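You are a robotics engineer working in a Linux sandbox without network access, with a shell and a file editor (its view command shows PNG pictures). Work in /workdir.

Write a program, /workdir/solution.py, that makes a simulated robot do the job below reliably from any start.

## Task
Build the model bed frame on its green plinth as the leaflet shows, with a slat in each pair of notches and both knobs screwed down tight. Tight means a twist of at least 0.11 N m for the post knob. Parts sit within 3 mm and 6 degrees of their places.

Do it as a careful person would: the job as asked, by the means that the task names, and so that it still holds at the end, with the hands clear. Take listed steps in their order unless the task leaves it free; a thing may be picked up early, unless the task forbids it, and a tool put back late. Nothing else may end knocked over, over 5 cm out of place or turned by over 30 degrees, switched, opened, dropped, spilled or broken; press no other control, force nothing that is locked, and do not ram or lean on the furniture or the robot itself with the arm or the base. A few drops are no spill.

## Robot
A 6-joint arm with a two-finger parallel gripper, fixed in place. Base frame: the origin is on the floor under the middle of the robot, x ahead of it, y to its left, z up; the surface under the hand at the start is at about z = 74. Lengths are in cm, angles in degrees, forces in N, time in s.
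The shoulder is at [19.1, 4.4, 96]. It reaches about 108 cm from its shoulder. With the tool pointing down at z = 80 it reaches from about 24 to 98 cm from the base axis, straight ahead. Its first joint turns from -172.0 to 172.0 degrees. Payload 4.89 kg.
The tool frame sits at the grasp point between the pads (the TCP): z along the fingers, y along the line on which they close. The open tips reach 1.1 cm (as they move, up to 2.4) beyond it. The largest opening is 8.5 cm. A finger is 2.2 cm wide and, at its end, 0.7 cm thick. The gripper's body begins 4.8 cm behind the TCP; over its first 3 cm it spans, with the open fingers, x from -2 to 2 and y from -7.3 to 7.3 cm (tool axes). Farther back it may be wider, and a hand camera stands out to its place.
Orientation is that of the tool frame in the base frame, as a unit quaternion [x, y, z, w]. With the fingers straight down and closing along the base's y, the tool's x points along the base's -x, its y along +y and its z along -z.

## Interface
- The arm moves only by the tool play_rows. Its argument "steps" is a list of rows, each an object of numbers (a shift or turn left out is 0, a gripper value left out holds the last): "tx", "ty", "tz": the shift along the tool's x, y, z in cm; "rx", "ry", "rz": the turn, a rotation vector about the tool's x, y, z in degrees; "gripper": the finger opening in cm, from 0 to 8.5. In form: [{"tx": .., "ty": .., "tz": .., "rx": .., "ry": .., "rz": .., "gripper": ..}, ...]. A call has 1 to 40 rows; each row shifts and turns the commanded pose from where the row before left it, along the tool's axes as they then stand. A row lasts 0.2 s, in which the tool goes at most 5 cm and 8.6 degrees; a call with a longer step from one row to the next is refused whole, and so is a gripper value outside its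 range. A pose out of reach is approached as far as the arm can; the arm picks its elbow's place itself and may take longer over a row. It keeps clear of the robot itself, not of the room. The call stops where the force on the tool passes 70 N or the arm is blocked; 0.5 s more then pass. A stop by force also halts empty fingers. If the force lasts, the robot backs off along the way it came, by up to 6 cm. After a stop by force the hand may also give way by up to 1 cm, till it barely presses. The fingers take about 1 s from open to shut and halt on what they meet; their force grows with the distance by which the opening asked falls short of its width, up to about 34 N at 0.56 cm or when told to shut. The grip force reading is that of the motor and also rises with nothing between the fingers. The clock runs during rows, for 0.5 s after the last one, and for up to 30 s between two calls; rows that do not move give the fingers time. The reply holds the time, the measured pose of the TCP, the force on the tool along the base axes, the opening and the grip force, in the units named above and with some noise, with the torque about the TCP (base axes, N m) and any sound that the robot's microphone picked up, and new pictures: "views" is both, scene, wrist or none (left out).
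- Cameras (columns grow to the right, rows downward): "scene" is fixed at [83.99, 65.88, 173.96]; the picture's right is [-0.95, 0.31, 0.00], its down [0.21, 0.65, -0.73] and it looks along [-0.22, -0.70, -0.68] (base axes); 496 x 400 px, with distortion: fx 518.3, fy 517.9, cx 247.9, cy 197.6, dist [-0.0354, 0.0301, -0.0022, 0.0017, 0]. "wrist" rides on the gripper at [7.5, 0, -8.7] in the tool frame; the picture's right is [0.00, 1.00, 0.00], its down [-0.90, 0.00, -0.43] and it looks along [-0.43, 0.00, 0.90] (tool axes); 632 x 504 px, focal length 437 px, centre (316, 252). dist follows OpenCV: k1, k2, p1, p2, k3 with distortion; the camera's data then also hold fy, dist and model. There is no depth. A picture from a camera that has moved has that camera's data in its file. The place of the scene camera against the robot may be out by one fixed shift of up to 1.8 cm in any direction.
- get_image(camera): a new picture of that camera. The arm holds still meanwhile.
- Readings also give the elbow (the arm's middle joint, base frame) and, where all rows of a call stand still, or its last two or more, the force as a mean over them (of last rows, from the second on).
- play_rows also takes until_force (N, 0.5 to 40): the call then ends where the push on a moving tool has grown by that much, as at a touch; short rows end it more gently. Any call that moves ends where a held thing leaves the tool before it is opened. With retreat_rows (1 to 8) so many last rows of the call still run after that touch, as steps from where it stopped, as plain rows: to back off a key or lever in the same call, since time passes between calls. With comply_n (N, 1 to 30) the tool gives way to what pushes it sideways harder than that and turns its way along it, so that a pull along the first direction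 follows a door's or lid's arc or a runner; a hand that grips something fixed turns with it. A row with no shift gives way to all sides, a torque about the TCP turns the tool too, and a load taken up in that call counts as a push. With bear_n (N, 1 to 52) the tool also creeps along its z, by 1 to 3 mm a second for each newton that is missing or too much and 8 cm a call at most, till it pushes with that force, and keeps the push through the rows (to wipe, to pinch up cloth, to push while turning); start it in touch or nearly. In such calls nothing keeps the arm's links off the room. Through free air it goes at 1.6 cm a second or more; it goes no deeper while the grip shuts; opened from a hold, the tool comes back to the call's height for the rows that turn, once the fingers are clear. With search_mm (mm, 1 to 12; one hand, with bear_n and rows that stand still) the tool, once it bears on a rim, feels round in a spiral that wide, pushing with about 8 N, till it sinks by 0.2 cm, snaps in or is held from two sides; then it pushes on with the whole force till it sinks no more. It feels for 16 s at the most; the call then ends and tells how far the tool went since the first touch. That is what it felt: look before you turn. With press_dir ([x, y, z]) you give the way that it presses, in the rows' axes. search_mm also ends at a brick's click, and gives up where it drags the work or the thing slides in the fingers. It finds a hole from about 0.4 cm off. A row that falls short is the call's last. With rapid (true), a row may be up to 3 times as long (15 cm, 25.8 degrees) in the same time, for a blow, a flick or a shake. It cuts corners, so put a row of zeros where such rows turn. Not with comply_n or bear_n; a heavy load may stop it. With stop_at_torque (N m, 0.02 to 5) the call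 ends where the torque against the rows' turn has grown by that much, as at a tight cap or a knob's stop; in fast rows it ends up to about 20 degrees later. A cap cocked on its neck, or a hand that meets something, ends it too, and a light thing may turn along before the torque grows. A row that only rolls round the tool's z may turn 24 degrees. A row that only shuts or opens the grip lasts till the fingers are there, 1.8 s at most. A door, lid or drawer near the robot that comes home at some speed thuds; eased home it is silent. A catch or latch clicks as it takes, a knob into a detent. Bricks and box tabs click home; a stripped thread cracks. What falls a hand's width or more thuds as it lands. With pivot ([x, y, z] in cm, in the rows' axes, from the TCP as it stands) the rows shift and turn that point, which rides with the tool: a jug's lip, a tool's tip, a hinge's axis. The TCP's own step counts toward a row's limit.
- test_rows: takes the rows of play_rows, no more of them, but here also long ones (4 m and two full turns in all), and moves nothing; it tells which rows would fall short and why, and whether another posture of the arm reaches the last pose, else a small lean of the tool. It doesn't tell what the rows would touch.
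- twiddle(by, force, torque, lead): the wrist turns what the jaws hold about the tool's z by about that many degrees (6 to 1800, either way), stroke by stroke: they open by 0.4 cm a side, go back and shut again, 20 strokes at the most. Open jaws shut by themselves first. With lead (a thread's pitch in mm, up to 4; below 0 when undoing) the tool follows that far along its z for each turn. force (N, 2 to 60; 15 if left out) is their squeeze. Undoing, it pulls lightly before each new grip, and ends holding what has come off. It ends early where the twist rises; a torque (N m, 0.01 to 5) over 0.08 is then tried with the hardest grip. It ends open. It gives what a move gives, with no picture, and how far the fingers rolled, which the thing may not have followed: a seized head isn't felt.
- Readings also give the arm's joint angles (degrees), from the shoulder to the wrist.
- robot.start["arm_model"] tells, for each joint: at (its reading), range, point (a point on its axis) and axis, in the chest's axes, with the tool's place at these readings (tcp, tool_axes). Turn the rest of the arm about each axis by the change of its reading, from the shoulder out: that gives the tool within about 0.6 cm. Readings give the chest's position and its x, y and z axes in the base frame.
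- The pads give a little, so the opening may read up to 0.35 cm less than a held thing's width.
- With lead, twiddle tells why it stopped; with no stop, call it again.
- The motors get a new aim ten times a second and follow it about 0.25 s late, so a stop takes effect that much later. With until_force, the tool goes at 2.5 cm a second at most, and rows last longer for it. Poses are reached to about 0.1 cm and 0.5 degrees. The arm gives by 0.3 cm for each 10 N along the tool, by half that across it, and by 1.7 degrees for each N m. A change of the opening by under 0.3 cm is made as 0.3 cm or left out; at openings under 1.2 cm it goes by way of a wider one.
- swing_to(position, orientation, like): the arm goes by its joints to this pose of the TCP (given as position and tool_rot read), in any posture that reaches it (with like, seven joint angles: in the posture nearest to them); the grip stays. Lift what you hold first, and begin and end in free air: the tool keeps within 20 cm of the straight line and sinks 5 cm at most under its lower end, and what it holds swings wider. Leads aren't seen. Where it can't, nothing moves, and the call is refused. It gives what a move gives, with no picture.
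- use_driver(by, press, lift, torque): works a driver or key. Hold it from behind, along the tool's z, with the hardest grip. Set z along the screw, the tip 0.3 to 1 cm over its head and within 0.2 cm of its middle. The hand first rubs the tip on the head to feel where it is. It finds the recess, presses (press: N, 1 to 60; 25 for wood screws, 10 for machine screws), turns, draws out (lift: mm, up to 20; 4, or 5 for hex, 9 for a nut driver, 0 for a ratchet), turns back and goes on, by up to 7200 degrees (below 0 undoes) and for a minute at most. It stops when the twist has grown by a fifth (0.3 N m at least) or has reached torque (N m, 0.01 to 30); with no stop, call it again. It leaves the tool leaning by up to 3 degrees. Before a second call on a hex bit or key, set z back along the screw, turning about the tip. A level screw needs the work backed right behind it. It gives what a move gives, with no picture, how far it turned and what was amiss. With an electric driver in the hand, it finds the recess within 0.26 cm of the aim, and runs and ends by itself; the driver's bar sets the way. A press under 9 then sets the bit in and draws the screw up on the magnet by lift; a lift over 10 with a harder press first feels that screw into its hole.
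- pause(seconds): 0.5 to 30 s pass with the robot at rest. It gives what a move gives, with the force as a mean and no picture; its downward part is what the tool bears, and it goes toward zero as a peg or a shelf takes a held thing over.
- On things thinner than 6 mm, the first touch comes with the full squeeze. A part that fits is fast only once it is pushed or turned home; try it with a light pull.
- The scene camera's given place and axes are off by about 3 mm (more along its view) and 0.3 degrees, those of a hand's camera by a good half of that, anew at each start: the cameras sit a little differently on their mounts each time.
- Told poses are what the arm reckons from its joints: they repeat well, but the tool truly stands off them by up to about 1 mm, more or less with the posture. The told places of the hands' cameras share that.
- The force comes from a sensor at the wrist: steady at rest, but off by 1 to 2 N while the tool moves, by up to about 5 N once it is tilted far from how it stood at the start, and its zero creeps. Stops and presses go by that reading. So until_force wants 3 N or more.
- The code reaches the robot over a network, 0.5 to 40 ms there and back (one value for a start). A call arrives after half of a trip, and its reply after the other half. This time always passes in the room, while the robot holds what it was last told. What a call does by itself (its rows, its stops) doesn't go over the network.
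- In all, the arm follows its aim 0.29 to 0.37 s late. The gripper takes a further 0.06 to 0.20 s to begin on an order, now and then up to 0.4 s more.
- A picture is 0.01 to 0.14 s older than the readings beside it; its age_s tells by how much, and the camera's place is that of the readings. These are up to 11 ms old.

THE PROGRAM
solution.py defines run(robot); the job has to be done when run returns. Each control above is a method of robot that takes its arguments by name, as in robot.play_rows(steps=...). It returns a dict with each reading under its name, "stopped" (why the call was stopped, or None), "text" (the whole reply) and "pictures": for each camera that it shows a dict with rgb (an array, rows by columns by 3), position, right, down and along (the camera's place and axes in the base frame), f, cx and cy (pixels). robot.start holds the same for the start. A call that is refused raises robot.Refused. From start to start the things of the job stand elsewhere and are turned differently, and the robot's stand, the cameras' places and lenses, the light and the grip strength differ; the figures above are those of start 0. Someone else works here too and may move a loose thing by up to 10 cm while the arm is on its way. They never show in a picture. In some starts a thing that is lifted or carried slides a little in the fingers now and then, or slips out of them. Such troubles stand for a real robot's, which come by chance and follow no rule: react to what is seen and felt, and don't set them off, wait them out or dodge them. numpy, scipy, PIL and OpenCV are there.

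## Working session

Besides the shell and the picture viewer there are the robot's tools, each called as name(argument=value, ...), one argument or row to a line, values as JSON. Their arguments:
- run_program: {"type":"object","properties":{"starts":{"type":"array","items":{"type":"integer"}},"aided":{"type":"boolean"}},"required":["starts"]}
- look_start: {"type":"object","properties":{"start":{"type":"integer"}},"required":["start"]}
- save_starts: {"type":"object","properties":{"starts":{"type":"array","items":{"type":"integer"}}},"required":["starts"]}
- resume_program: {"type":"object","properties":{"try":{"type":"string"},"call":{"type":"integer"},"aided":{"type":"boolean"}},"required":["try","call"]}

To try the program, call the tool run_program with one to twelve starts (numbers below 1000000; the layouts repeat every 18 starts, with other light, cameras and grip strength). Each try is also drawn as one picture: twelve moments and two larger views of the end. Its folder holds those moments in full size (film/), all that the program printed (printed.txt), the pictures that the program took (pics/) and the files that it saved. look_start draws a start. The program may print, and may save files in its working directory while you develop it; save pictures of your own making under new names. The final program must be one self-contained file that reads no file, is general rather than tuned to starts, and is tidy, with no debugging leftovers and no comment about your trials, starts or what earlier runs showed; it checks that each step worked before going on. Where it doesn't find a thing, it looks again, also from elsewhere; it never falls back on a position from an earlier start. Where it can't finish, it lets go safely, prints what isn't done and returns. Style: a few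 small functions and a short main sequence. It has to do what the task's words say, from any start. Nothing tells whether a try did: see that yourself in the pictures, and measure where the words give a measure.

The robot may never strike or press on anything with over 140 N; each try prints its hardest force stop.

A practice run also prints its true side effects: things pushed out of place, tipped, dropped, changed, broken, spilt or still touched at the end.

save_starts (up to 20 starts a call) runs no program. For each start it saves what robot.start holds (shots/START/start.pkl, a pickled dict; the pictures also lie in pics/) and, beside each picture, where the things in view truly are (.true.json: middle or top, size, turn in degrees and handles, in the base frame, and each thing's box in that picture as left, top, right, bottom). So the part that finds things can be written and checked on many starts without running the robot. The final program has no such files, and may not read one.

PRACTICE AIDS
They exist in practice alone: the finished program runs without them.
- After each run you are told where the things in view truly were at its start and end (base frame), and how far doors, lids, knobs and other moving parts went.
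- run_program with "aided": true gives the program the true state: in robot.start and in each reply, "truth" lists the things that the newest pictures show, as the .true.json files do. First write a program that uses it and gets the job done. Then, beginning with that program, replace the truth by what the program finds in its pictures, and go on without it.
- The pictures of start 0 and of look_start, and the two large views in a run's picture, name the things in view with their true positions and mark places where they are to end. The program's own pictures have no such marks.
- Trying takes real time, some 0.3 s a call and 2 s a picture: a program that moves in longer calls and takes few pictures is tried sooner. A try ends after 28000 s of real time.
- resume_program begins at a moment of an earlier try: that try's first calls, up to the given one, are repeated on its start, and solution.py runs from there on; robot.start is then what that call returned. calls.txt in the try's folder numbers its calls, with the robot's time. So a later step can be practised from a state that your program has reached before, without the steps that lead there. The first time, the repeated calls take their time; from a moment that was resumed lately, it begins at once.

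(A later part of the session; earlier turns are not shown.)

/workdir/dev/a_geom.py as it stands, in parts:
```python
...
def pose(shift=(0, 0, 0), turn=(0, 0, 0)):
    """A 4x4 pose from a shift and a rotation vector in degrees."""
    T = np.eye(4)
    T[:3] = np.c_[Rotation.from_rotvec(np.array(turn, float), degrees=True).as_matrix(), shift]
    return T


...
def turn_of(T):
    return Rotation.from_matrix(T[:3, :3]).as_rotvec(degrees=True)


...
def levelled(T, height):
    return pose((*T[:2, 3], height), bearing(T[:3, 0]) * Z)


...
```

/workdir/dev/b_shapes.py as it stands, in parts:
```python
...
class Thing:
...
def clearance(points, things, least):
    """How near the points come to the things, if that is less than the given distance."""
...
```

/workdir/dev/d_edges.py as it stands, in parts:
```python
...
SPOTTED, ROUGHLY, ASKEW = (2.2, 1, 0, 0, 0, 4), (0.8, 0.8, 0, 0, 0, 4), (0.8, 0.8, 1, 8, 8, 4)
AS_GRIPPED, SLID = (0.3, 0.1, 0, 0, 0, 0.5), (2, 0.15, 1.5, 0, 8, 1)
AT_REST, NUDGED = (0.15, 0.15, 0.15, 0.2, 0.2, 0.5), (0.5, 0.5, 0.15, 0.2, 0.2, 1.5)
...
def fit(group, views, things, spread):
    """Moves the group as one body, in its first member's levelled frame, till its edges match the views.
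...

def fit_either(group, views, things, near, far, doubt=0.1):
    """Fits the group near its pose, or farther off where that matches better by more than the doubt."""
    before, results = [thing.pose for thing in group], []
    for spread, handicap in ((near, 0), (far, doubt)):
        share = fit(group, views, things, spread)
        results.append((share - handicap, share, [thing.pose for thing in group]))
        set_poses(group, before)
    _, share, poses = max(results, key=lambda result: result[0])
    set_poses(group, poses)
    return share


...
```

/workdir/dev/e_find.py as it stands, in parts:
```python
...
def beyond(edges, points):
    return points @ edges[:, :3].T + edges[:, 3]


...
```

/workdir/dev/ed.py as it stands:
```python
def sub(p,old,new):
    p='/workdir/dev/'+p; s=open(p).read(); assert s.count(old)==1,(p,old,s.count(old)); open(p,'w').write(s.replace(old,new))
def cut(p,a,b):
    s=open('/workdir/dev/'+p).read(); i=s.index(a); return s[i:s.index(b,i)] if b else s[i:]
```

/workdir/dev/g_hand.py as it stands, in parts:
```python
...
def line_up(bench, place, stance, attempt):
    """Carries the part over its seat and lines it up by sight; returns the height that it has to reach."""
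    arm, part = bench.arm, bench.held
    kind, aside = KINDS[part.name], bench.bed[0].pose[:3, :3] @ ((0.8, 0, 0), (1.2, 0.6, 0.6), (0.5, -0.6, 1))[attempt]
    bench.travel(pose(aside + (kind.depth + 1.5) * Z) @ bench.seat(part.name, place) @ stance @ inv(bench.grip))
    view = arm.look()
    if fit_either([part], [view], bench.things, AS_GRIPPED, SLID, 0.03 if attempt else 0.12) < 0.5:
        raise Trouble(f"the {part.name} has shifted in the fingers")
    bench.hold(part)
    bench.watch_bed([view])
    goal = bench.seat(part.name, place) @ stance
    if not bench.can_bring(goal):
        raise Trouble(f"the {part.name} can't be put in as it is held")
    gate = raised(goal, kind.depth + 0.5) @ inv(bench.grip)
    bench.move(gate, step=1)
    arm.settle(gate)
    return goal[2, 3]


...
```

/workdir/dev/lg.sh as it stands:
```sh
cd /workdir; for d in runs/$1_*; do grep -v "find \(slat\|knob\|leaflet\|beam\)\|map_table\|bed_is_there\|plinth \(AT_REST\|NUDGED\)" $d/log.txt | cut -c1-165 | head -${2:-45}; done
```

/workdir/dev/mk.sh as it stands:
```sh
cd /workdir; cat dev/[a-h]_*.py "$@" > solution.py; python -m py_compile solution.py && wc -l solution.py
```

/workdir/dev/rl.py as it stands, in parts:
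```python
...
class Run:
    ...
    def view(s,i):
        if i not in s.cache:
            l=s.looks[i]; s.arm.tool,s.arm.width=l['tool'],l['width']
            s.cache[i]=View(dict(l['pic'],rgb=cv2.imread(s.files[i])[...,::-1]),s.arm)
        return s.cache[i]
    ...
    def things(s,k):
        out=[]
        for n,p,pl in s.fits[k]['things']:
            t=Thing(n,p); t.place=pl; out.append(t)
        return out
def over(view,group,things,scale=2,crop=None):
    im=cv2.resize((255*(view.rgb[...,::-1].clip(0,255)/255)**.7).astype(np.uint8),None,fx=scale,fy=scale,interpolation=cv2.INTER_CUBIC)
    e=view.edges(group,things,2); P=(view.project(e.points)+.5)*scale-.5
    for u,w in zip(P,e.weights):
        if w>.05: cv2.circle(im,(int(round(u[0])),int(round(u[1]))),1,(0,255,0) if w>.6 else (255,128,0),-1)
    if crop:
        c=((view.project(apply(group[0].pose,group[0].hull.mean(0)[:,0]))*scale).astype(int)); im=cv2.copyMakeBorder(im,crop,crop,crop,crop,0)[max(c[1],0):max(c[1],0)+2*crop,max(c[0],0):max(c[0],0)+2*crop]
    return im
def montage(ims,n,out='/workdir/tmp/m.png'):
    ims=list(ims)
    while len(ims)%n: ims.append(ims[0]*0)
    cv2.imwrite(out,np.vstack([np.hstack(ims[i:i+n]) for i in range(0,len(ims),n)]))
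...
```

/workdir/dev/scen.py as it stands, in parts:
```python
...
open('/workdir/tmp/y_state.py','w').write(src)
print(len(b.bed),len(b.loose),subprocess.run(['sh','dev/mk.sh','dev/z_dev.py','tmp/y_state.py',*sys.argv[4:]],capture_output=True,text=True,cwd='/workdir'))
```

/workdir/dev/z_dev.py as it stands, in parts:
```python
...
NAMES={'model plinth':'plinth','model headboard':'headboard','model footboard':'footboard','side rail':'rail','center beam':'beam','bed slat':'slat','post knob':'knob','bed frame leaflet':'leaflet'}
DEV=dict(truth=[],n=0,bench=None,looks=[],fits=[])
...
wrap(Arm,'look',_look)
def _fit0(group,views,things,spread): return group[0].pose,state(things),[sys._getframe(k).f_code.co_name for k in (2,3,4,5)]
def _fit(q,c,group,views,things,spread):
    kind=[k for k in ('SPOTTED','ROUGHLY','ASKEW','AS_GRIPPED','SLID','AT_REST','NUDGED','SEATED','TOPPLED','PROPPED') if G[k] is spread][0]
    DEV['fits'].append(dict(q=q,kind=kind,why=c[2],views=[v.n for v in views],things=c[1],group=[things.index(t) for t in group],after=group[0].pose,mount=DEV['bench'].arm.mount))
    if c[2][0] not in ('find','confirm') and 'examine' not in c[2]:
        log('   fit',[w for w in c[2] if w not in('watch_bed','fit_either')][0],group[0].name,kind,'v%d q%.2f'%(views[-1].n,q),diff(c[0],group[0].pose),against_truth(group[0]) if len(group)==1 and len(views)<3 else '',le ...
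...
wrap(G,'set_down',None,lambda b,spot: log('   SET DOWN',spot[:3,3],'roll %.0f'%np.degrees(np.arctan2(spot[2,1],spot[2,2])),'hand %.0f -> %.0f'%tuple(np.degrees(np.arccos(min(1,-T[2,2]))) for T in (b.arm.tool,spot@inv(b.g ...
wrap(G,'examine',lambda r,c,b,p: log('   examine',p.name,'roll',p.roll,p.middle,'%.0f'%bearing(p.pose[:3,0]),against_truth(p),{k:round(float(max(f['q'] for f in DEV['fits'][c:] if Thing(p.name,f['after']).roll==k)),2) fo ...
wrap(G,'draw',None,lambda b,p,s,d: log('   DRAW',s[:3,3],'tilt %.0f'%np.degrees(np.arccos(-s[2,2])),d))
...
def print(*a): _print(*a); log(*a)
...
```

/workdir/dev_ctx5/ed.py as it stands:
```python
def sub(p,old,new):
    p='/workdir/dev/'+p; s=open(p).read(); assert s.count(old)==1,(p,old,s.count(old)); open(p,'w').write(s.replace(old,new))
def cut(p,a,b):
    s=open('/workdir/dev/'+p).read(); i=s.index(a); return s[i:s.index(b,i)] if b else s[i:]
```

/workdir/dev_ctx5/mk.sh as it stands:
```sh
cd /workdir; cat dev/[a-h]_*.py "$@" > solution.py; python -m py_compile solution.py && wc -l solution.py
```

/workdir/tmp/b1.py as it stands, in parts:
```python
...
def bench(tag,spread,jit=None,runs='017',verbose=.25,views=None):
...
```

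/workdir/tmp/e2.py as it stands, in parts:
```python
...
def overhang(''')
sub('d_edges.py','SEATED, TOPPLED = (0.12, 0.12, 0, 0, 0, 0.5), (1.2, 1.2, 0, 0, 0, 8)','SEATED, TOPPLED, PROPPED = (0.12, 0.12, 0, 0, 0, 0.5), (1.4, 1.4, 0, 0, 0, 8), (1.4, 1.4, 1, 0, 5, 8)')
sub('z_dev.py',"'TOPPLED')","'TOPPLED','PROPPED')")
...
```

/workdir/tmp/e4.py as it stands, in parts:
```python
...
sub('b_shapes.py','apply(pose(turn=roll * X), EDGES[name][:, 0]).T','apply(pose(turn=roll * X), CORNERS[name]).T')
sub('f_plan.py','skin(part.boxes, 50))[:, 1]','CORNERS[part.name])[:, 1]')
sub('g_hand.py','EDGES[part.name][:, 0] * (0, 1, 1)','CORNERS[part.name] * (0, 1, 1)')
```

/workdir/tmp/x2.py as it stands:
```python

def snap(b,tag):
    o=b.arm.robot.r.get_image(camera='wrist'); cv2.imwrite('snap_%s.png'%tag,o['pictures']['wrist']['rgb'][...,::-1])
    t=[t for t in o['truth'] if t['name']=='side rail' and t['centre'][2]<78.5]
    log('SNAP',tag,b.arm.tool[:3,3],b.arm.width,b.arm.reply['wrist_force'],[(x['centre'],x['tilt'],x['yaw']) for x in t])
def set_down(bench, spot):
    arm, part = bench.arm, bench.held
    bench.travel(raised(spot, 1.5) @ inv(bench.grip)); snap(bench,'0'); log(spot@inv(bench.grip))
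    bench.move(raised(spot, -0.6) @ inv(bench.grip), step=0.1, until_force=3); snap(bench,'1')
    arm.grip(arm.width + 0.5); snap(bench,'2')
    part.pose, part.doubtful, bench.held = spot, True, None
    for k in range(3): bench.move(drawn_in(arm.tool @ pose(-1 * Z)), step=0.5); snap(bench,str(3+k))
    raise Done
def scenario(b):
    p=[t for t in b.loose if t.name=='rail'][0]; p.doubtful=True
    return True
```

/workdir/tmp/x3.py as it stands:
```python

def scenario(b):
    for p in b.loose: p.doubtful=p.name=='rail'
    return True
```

```bash
cd /workdir; grep -v "find " runs/042_start85/log.txt | awk '{t=($1=="#")?$2:$1; if (t>480 && t<800) print}' | grep -v "map_table\|bed_is_there\|plinth" | cut -c1-170 | head -30;  cat > tmp/a.py <<'E'
import sys; sys.path.insert(0,'/workdir/dev')
from rl import *
r=Run('042_start85'); ims=[]
for v,kind in ((69,'SEATED'),(70,'AS_GRIPPED'),(70,'SLID')):
    k=[k for k,f in enumerate(r.fits) if f['views']==[v] and f['kind']==kind][0]; f=r.fits[k]; th=r.things(k); p=th[f['group'][0]]; p.pose=f['after']
    ims.append(over(r.view(v),[p],th,1)); print([t for t in r.looks[v]['truth'] if t['name']=='side rail'])
    if kind=='AS_GRIPPED':
        print(fit([p],[r.view(v)],th,(2,.3,1.5,12,8,1)),turn_of(inv(levelled(p.pose,0))@p.pose)); ims.append(over(r.view(v),[p],th,1))
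montage(ims,2)
E
./py tmp/a.py
```

```text
#  480.5    fit confirm rail SEATED v50 q0.63 [ 0.04  0.08 -0.  ] [-0.  0. -0.] truth [-0.05 -0.1   0.  ] yaw -0.1 tilt 3
#  480.5    fit confirm rail ASKEW v50 q0.96 [ 0.05 -0.03  0.03] [-2.8  0.  -0.1] truth [-0.06 -0.06 -0.  ] yaw -0.0 tilt 3
   480.5 rail
#  490.2    fit take rail ROUGHLY v51 q0.92 [ 0.03  0.02 -0.  ] [-0.  -0.  -0.1] truth [-0.03  0.07 -0.  ] yaw -0.4 tilt 0
#  494.1    fit take rail SEATED v52 q0.80 [ 0.01  0.   -0.  ] [0. 0. 0.] truth [-0.04  0.06 -0.  ] yaw -0.5 tilt 0
   498.9 DROP rail 48
   507.9 Trouble: the rail slipped out.
   603.0 survey 4 10 [ 87.8 -46.6  31.7 117.3]
   603.0 rail
   658.1    examine rail roll 0 [ 79.49 -14.91  75.5 ] 132 truth [-0.08  0.05 -0.  ] yaw -0.2 tilt 0 {0: 0.98, 90: 0.56, -90: 0.6, -127: 0.58}
#  689.7    fit take rail ROUGHLY v68 q0.97 [ 0.   -0.05 -0.  ] [ 0.  0. -0.] truth [-0.08  0.1  -0.  ] yaw -0.2 tilt 0
#  695.2    fit take rail SEATED v69 q0.96 [ 0.02 -0.01 -0.  ] [ 0. -0. -0.] truth [-0.1  0.1  0. ] yaw -0.2 tilt 0
#  708.6    fit line_up rail AS_GRIPPED v70 q0.34 [ 0.04 -0.04  0.  ] [ 0.   0.  -0.1] truth [ 0.07  0.11 -0.02] yaw 0.5 tilt 9
#  708.6    fit line_up rail SLID v70 q0.66 [-1.12  0.17 -1.04] [ 0.  -0.6 -0. ] truth [ 1.25 -0.1   1.  ] yaw 0.4 tilt 9
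   718.0    WIGGLE -0.76
   721.0    WIGGLE -0.15
   721.0    down 0.39 NOT IN
#  723.5    fit line_up rail AS_GRIPPED v71 q0.42 [-0.08 -0.15 -0.  ] [ 0.  -0.   0.5] truth [ 1.16 -0.03  0.83] yaw -0.6 tilt 8
#  723.5    fit line_up rail SLID v71 q0.69 [-0.69 -0.2   0.37] [ 0.  -5.4 -0.4] truth [1.94 0.04 0.29] yaw 0.2 tilt 8
   735.5    WIGGLE -0.08
   738.5    WIGGLE -0.21
   738.5    down 0.38 NOT IN
#  741.3    fit line_up rail AS_GRIPPED v72 q0.41 [-0.06 -0.06 -0.  ] [ 0.  -0.   0.6] truth [1.99 0.13 0.37] yaw 0.4 tilt 16
#  741.3    fit line_up rail SLID v72 q0.60 [-0.02 -0.09  0.23] [-0.  -7.6  0.7] truth [ 2.16  0.16 -0.13] yaw 0.3 tilt 16
   741.3 Trouble: the rail can't be put in as it is held.
   741.3    SET DOWN [85.  0. 74.] roll 0 hand 6 -> 14
[{'name': 'side rail', 'centre': [79.5, -15.0, 75.5], 'size': [22.8, 1.7, 3.0], 'yaw': 132.0, 'tilt': 0, 'foot_top_z': [74.0, 77.0]}, {'name': 'side rail', 'centre': [74.3, -34.7, 79.5], 'size': [22.8, 1.7, 3.0], 'yaw': 45.0, 'tilt': 3, 'foot_top_z': [77.9, 81.0]}]
[{'name': 'side rail', 'centre': [64.1, -23.5, 85.1], 'size': [22.8, 1.7, 3.0], 'yaw': -135.0, 'tilt': 9, 'foot_top_z': [83.4, 86.7]}, {'name': 'side rail', 'centre': [74.3, -34.7, 79.5], 'size': [22.8, 1.7, 3.0], 'yaw': 45.0, 'tilt': 3, 'foot_top_z': [77.9, 81.0]}]
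0.7360728691718778 [-4.364  0.444  0.017]
[{'name': 'side rail', 'centre': [64.1, -23.5, 85.1], 'size': [22.8, 1.7, 3.0], 'yaw': -135.0, 'tilt': 9, 'foot_top_z': [83.4, 86.7]}, {'name': 'side rail', 'centre': [74.3, -34.7, 79.5], 'size': [22.8, 1.7, 3.0], 'yaw': 45.0, 'tilt': 3, 'foot_top_z': [77.9, 81.0]}]
```

View /workdir/tmp/m.png

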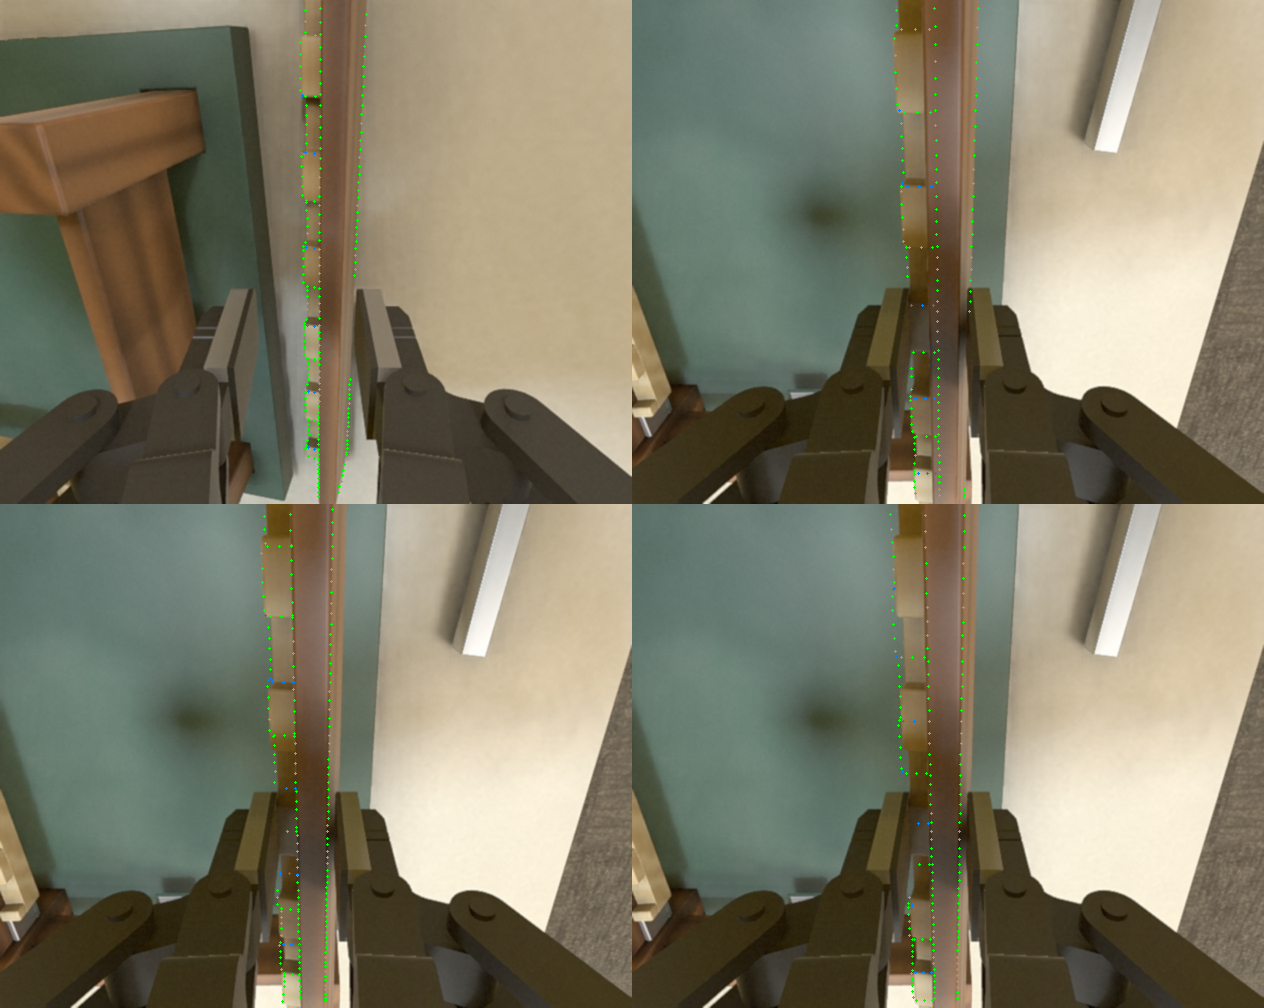

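```bash
cd /workdir; cat > tmp/a.py <<'E'
import sys; sys.path.insert(0,'/workdir/dev')
from rl import *
for d in sorted(glob.glob('/workdir/runs/04[23]_*')):
    r=Run(d.split('/')[-1])
    for k,f in enumerate(r.fits):
        if f['kind']=='AS_GRIPPED':
            th=r.things(k); p=th[f['group'][0]]; v=f['views'][0]
            if p.name not in ('rail','headboard','footboard','beam'): continue
            c=[u for u in r.looks[v]['truth'] if NAMES.get(u['name'])==p.name]
            u=min(c,key=lambda u:norm(u['centre']-p.middle)) if c else dict(tilt=-1,centre=p.middle)
            q=fit([p],[r.view(v)],th,(0.3,0.3,0.1,12,0,0.5))
            if q>f['q']+.03 or u['tilt']>1: print(d[-8:],v,p.name,'q %.2f slid %.2f twist %.2f'%(f['q'],r.fits[k+1]['q'],q),'roll %.1f'%turn_of(inv(levelled(p.pose,0))@p.pose)[0],'tilt',u['tilt'],(u['centre']-p.middle)@p.pose[:3,:3])
E
./py tmp/a.py
```

```text
_start84 21 headboard q 0.78 slid 0.86 twist 0.86 roll 0.1 tilt 0 [-0.059  0.009  0.076]
_start85 43 footboard q 0.88 slid 0.88 twist 0.93 roll -0.1 tilt 0 [-0.031 -0.004  0.032]
_start85 70 rail q 0.34 slid 0.66 twist 0.98 roll -8.4 tilt 9 [0.105 0.078 0.051]
_start85 71 rail q 0.42 slid 0.69 twist 0.66 roll 5.9 tilt 8 [1.074 0.075 0.791]
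_start85 72 rail q 0.41 slid 0.60 twist 0.28 roll 15.9 tilt 16 [2.071 0.702 0.088]
_start86 93 rail q 0.54 slid 0.92 twist 0.74 roll -1.5 tilt 4 [-0.078 -0.118  0.058]
_start86 111 rail q 0.52 slid 0.82 twist 0.67 roll -1.5 tilt 6 [-0.056 -0.092  0.072]
_start86 112 rail q 0.54 slid 0.79 twist 0.75 roll -2.1 tilt 5 [-0.169 -0.057 -0.016]
_start88 21 headboard q 0.87 slid 0.95 twist 0.94 roll -0.4 tilt 0 [-0.029 -0.089 -0.007]
start100 21 headboard q 0.85 slid 0.82 twist 0.91 roll -0.3 tilt 0 [ 0.019 -0.005  0.06 ]
start100 26 footboard q 0.79 slid 0.89 twist 0.91 roll 0.0 tilt 1 [-0.009  0.005  0.068]
start101 21 headboard q 0.77 slid 0.86 twist 0.80 roll -0.0 tilt 0 [ 0.073  0.076 -0.025]
start101 26 footboard q 0.80 slid 0.81 twist 0.84 roll 0.4 tilt 0 [ 0.035 -0.079  0.077]
start101 31 rail q 0.52 slid 0.76 twist 0.64 roll -2.4 tilt 1 [-0.086 -0.01  -0.466]
start101 36 rail q 0.71 slid 0.68 twist 0.78 roll -0.7 tilt 0 [-0.084 -0.026 -0.12 ]
start103 31 rail q 0.80 slid 0.82 twist 0.88 roll 0.1 tilt 0 [-0.076 -0.045 -0.05 ]
start103 36 rail q 0.77 slid 0.83 twist 0.80 roll 0.2 tilt 1 [ 0.027 -0.074  0.035]
start103 41 beam q 0.76 slid 0.99 twist 0.80 roll -2.3 tilt 0 [-0.01   0.115 -0.009]
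start104 41 beam q 0.79 slid 0.97 twist 0.98 roll -0.7 tilt 0 [-0.028  0.012  0.107]
start105 21 headboard q 0.83 slid 0.87 twist 0.90 roll -0.3 tilt 0 [0.023 0.055 0.04 ]
start105 36 rail q 0.92 slid 0.92 twist 0.96 roll -0.6 tilt 1 [-0.052  0.01  -0.08 ]
start105 41 beam q 0.76 slid 1.00 twist 0.83 roll -0.9 tilt 1 [ 0.049 -0.036  0.044]
start106 21 headboard q 0.80 slid 0.87 twist 0.90 roll -0.5 tilt 0 [-0.034 -0.     0.083]
start106 31 rail q 0.86 slid 0.93 twist 0.94 roll 0.4 tilt 1 [-0.021  0.072  0.069]
start106 41 beam q 0.67 slid 0.95 twist 0.86 roll -1.6 tilt 0 [ 0.187 -0.044 -0.007]
start107 36 rail q 0.90 slid 0.95 twist 0.95 roll 1.3 tilt 0 [-0.002 -0.063 -0.03 ]
_start96 21 headboard q 0.70 slid 0.74 twist 0.87 roll 0.5 tilt 0 [ 0.05  -0.068  0.029]
_start96 36 rail q 0.87 slid 0.96 twist 0.95 roll -0.3 tilt 0 [ 0.043  0.006 -0.104]
_start97 26 footboard q 0.84 slid 0.90 twist 0.88 roll 0.0 tilt 0 [-0.007  0.077  0.014]
_start97 31 rail q 0.82 slid 0.82 twist 0.93 roll 1.4 tilt 0 [ 0.029 -0.05  -0.05 ]
_start98 26 footboard q 0.76 slid 0.95 twist 0.85 roll -0.5 tilt 0 [ 0.021 -0.013  0.123]
_start98 48 rail q 0.64 slid 0.86 twist 0.70 roll -1.3 tilt 4 [ 0.013 -0.049 -0.342]
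_start98 56 rail q 0.94 slid 0.97 twist 0.97 roll -0.5 tilt 0 [ 0.016  0.054 -0.049]
_start98 62 beam q 0.69 slid 0.94 twist 0.72 roll 0.9 tilt 9 [ 0.088 -0.015  0.966]
_start99 21 headboard q 0.70 slid 0.82 twist 0.75 roll -0.1 tilt 0 [ 0.011 -0.121  0.002]
_start99 41 beam q 0.80 slid 0.97 twist 1.00 roll -1.4 tilt 0 [-0.006 -0.032 -0.018]
```

```bash
cd /workdir; cat > tmp/e.py <<'E'
import sys; sys.path.insert(0,'/workdir/dev')
from ed import *
sub('d_edges.py','''def fit_either(group, views, things, near, far, doubt=0.1):
    """Fits the group near its pose, or farther off where that matches better by more than the doubt."""
    before, results = [thing.pose for thing in group], []
    for spread, handicap in ((near, 0), (far, doubt)):
        share = fit(group, views, things, spread)
        results.append((share - handicap, share, [thing.pose for thing in group]))
''','''def fit_either(group, views, things, *spreads, doubt=0.1):
    """Fits the group within the first spread, or within another where that matches better by more than the doubt."""
    before, results = [thing.pose for thing in group], []
    for spread in spreads:
        share = fit(group, views, things, spread)
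        results.append((share - doubt * bool(results), share, [thing.pose for thing in group]))
''')
sub('d_edges.py','AS_GRIPPED, SLID = (0.3, 0.1, 0, 0, 0, 0.5), (2, 0.15, 1.5, 0, 8, 1)','AS_GRIPPED, SLID, TWISTED = (0.3, 0.1, 0, 0, 0, 0.5), (2, 0.15, 1.5, 0, 8, 1), (0.3, 0.3, 0.1, 12, 0, 0.5)')
sub('g_hand.py','AS_GRIPPED, SLID, 0.03 if attempt else 0.12)','AS_GRIPPED, SLID, TWISTED, doubt=0.03 if attempt else 0.12)')
sub('z_dev.py',"'TOPPLED',","'TOPPLED','TWISTED',")
sub('z_dev.py',"{k:round(float(max(f['q'] for f in DEV['fits'][c:] if Thing(p.name,f['after']).roll==k)),2)","{k:round(float(max([0]+[f['q'] for f in DEV['fits'][c:] if Thing(p.name,f['after']).roll==k])),2)")
sub('z_dev.py',"for k in (2,3,4,5)]","for k in (2,3,4,5,6)]")
E
./py tmp/e.py; awk 'length>120' dev/[a-h]_*.py; ./py dev/scen.py 043_start100 431 1 tmp/x3.py; sed -n '140,146p' runs/043_start100/calls.txt
```

```text
        if gap > 1.2 and rim > 0.15 and clearance(points, [plinth], 1) > 0.15 and beyond(bench.table, points).max() < -4:
4 9 CompletedProcess(args=['sh', 'dev/mk.sh', 'dev/z_dev.py', 'tmp/y_state.py', 'tmp/x3.py'], returncode=0, stdout='1290 solution.py\n', stderr='')
140 427.1 s get_image
141 430.5 s play_rows
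142 430.5 s get_image
143 461.3 s play_rows
144 468.1 s play_rows
145 468.1 s get_image
146 472.9 s play_rows
```

```bash
cd /workdir; cat > tmp/e.py <<'E'
import sys; sys.path.insert(0,'/workdir/dev')
from ed import *
sub('f_plan.py','''        if gap > 1.2 and rim > 0.15 and clearance(points, [plinth], 1) > 0.15 and beyond(bench.table, points).max() < -4:
''','''        if gap > 1.2 and clearance(points, [plinth], rim) > 0.15 and beyond(bench.table, points).max() < -4:
''')
E
./py tmp/e.py; ./py dev/scen.py 043_start100 431 1
```

```text
4 9 CompletedProcess(args=['sh', 'dev/mk.sh', 'dev/z_dev.py', 'tmp/y_state.py'], returncode=0, stdout='1286 solution.py\n', stderr='')
```

resume_program(
  try="043_start100",
  call=142,
  aided=true,
)

```text
start 100: the program ran to its end; ended at 885 s after 117 calls; force stops 0; side effects: none; picture: runs/048_start100/film.png
truly, at the start (base frame, cm): model plinth middle [71.0, -24.1, 74.9], turned -36.0 degrees; model headboard middle [95.2, 10.5, 80.8], turned -53.0 degrees; model footboard middle [61.9, -43.5, 77.6], turned 59.0 degrees; side rail middle [78.3, -3.8, 75.5], turned 135.0 degrees; side rail middle [100.3, -10.0, 75.5], turned 121.0 degrees; center beam middle [50.5, -12.4, 74.8], turned -139.0 degrees; bed slat middle [49.3, -29.5, 74.4], turned -146.0 degrees; bed slat middle [52.2, -57.7, 74.4], turned -124.0 degrees; bed slat middle [40.4, -31.9, 74.4], turned -107.0 degrees; bed slat middle [55.5, -46.8, 74.4], turned -138.0 degrees; bed slat middle [62.4, -59.4, 74.4], turned -135.0 degrees; bed slat middle [35.7, -45.4, 74.4], turned 74.0 degrees; post knob middle [81.5, 5.8, 75.4], turned -171.0 degrees; post knob middle [105.8, -2.3, 75.4], turned 35.0 degrees
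truly, at the end (base frame, cm): model plinth middle [71.0, -24.1, 74.9], turned -36.0 degrees; model headboard middle [61.5, -17.2, 81.8], turned -36.0 degrees; model footboard middle [80.6, -31.0, 78.6], turned 144.0 degrees; side rail middle [66.7, -30.3, 79.5], turned -36.0 degrees; side rail middle [73.7, -8.2, 76.0], turned -9.0 degrees; center beam middle [50.5, -12.4, 74.8], turned -139.0 degrees; bed slat middle [49.3, -29.5, 74.4], turned -146.0 degrees; bed slat middle [52.2, -57.7, 74.4], turned -124.0 degrees; bed slat middle [40.4, -31.9, 74.4], turned -107.0 degrees; bed slat middle [55.5, -46.8, 74.4], turned -138.0 degrees; bed slat middle [62.4, -59.4, 74.4], turned -135.0 degrees; bed slat middle [35.7, -45.4, 74.4], turned 74.0 degrees; post knob middle [81.5, 5.8, 75.4], turned -171.0 degrees; post knob middle [105.8, -2.3, 75.4], turned 35.0 degrees; bed frame leaflet middle [89.5, -45.7, 87.3], turned -134.0 degrees
Trouble: the rail has been moved.
Trouble: the rail isn't where it was.
```

```bash
cd /workdir; sh dev/lg.sh 048 40
```

```text
#  507.9    find rail [ 92.9  -12.53  74.47] 128 90
   507.9 survey 4 10 [ 92.8 -41.2  27.  112.3]
   507.9 rail
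   559.5    examine rail roll 90 [ 94.1  -11.63  74.83] 128 truth [-0.05 -0.03 -0.04] yaw 0.1 tilt 90 {0: 0.52, 90: 0.99, -90: 0.86, -127: 0.69}
#  597.3    fit take rail ROUGHLY v15 q0.99 [-0.03  0.    0.04] [-0. -0.  0.] truth [-0.02 -0.03 -0.08] yaw 0.2 tilt 90
#  600.9    fit take rail SEATED v16 q0.99 [ 0.04 -0.   -0.01] [-0. -0.  0.] truth [-0.06 -0.03 -0.06] yaw 0.2 tilt 90
   605.7    SET DOWN [72.85  0.22 75.42] roll 25 hand 12 -> 65
   658.9    examine rail roll 90 [71.4   1.37 75.8 ] -126 truth [ 0.06 -0.01 -0.04] yaw -0.2 tilt 90 {0: 0.63, 90: 0.99, -90: 0.78, -127: 0.7}
#  698.6    fit take rail ROUGHLY v20 q0.99 [-0.01  0.   -0.01] [-0. -0. -0.] truth [ 0.06 -0.01 -0.04] yaw -0.1 tilt 90
#  702.4    fit take rail SEATED v21 q0.09 [-0.01  0.   -0.04] [0. 0. 0.] truth [-5.12 -0.57 -0.61] yaw -0.2 tilt 90
   702.4 Trouble: the rail has been moved.
#  789.9    fit find_parts rail ASKEW v33 q0.66 [-0.01 -0.83 -0.62] [ 0.9  0.1 -4.8] 
   789.9 survey 4 10 [ 92.8 -40.9  27.6 112.3]
   789.9 rail
#  828.8    fit take rail ROUGHLY v34 q0.67 [-0.14  0.    0.02] [ 0.  0. -0.] truth [-5.01 -0.15 -0.02] yaw -0.3 tilt 90
#  832.6    fit take rail SEATED v35 q0.69 [-0.01 -0.   -0.03] [ 0.  0. -0.] truth [-5.01 -0.15  0.  ] yaw -0.3 tilt 90
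   837.5    SET DOWN [78.48 -4.48 75.41] roll 25 hand 6 -> 65
   884.9 Trouble: the rail isn't where it was.
   884.9 real 597 s cpu 238
```

```bash
cd /workdir; grep -l "has been moved\|isn't where it was" runs/0[2-4]*/log.txt | tr '\n' ' '; ls -d runs/0[2-4]* | wc -l; grep -n " 559.5 \| 597.3 " runs/048_start100/calls.txt; ./py dev/scen.py 048_start100 598 1 tmp/x2.py
```

```text
runs/020_start22/log.txt runs/021_start37/log.txt runs/022_start56/log.txt runs/023_start73/log.txt runs/023_start75/log.txt runs/023_start80/log.txt runs/023_start82/log.txt runs/043_start98/log.txt runs/047_start100/log.txt runs/048_start100/log.txt 81
178:178 559.5 s play_rows
179:179 559.5 s get_image
181:181 597.3 s play_rows
4 10 CompletedProcess(args=['sh', 'dev/mk.sh', 'dev/z_dev.py', 'tmp/y_state.py', 'tmp/x2.py'], returncode=0, stdout='1302 solution.py\n', stderr='')
```

resume_program(
  try="048_start100",
  call=179,
  aided=true,
)

```text
start 100: the program ran to its end; ended at 656 s after 31 calls; force stops 0; side effects: none; picture: runs/049_start100/film.png
truly, at the start (base frame, cm): model plinth middle [71.0, -24.1, 74.9], turned -36.0 degrees; model headboard middle [95.2, 10.5, 80.8], turned -53.0 degrees; model footboard middle [61.9, -43.5, 77.6], turned 59.0 degrees; side rail middle [78.3, -3.8, 75.5], turned 135.0 degrees; side rail middle [100.3, -10.0, 75.5], turned 121.0 degrees; center beam middle [50.5, -12.4, 74.8], turned -139.0 degrees; bed slat middle [49.3, -29.5, 74.4], turned -146.0 degrees; bed slat middle [52.2, -57.7, 74.4], turned -124.0 degrees; bed slat middle [40.4, -31.9, 74.4], turned -107.0 degrees; bed slat middle [55.5, -46.8, 74.4], turned -138.0 degrees; bed slat middle [62.4, -59.4, 74.4], turned -135.0 degrees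; bed slat middle [35.7, -45.4, 74.4], turned 74.0 degrees; post knob middle [81.5, 5.8, 75.4], turned -171.0 degrees; post knob middle [105.8, -2.3, 75.4], turned 35.0 degrees
truly, at the end (base frame, cm): model plinth middle [71.0, -24.1, 74.9], turned -36.0 degrees; model headboard middle [61.4, -17.2, 81.8], turned -36.0 degrees; model footboard middle [80.6, -31.0, 78.6], turned 144.0 degrees; side rail middle [66.6, -30.2, 79.5], turned -36.0 degrees; side rail middle [73.7, -0.3, 76.4], turned -126.0 degrees; center beam middle [50.5, -12.4, 74.8], turned -139.0 degrees; bed slat middle [49.3, -29.5, 74.4], turned -146.0 degrees; bed slat middle [52.2, -57.7, 74.4], turned -124.0 degrees; bed slat middle [40.4, -31.9, 74.4], turned -107.0 degrees; bed slat middle [55.5, -46.8, 74.4], turned -138.0 degrees; bed slat middle [62.4, -59.4, 74.4], turned -135.0 degrees; post knob middle [81.5, 5.8, 75.4], turned -171.0 degrees; post knob middle [105.8, -2.3, 75.4], turned 35.0 degrees; bed frame leaflet middle [89.5, -45.7, 87.3], turned -134.0 degrees
```

```bash
cd /workdir; sh dev/lg.sh 049 40; cat > tmp/a.py <<'E'
import sys; sys.path.insert(0,'/workdir/dev')
from rl import *
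montage([cv2.imread(f) for f in sorted(glob.glob('/workdir/runs/%s_*/snap_*.png'%sys.argv[1]))],3)
E
./py tmp/a.py 049; grep -h "has been moved\|isn't where it was" runs/02*/log.txt | cut -c10- | sort | uniq -c
```

```text
   562.1 rail
   587.7    examine rail roll 90 [ 94.12 -11.61  74.81] 128 truth [-0.06 -0.01 -0.07] yaw 0.2 tilt 90 {0: 0.52, 90: 0.99, -90: 0.84, -127: 0.67}
#  621.2    fit take rail ROUGHLY v3 q1.00 [-0.03 -0.   -0.01] [-0. -0.  0.] truth [-0.03 -0.01 -0.06] yaw 0.2 tilt 90
#  624.5    fit take rail SEATED v4 q0.99 [0.02 0.   0.03] [-0. -0.  0.] truth [-0.05 -0.01 -0.09] yaw 0.2 tilt 90
   645.8 SNAP 0 [72.97 -2.14 79.5 ] 3.0 [2.2, 0.6, 0.5] []
   645.8 [[-0.73 -0.3  -0.62 72.99]
 [-0.69  0.31  0.66 -2.18]
 [-0.01  0.9  -0.43 77.95]
 [ 0.    0.    0.    1.  ]]
   650.9 SNAP 1 [73.07 -2.19 77.59] 3.0 [2.2, 1.9, 1.0] [([72.8, 0.4, 76.6], 25, -126.0)]
   652.0 SNAP 2 [73.07 -2.19 77.58] 3.51 [2.2, 1.8, 0.0] [([73.0, 0.2, 76.6], 15, -126.0)]
   653.1 SNAP 3 [73.68 -2.86 77.99] 3.51 [1.9, 2.5, 0.2] [([73.1, 0.2, 76.6], 17, -126.0)]
   654.4 SNAP 4 [74.25 -3.49 78.43] 3.51 [1.2, 1.5, 0.5] [([73.7, -0.3, 76.4], 8, -126.0)]
   655.8 SNAP 5 [74.86 -4.14 78.85] 3.51 [1.1, 2.5, 0.6] [([73.7, -0.3, 76.4], 8, -126.0)]
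   655.8 real 119 s cpu 32
      1 Trouble: the beam has been moved.
      2 Trouble: the bed isn't where it was.
      1 Trouble: the knob has been moved.
      1 Trouble: the knob isn't where it was.
      1 Trouble: the plinth isn't where it was.
      1 Trouble: the rail has been moved.
      1 Trouble: the rail isn't where it was.
      1 Trouble: the slat has been moved.
```

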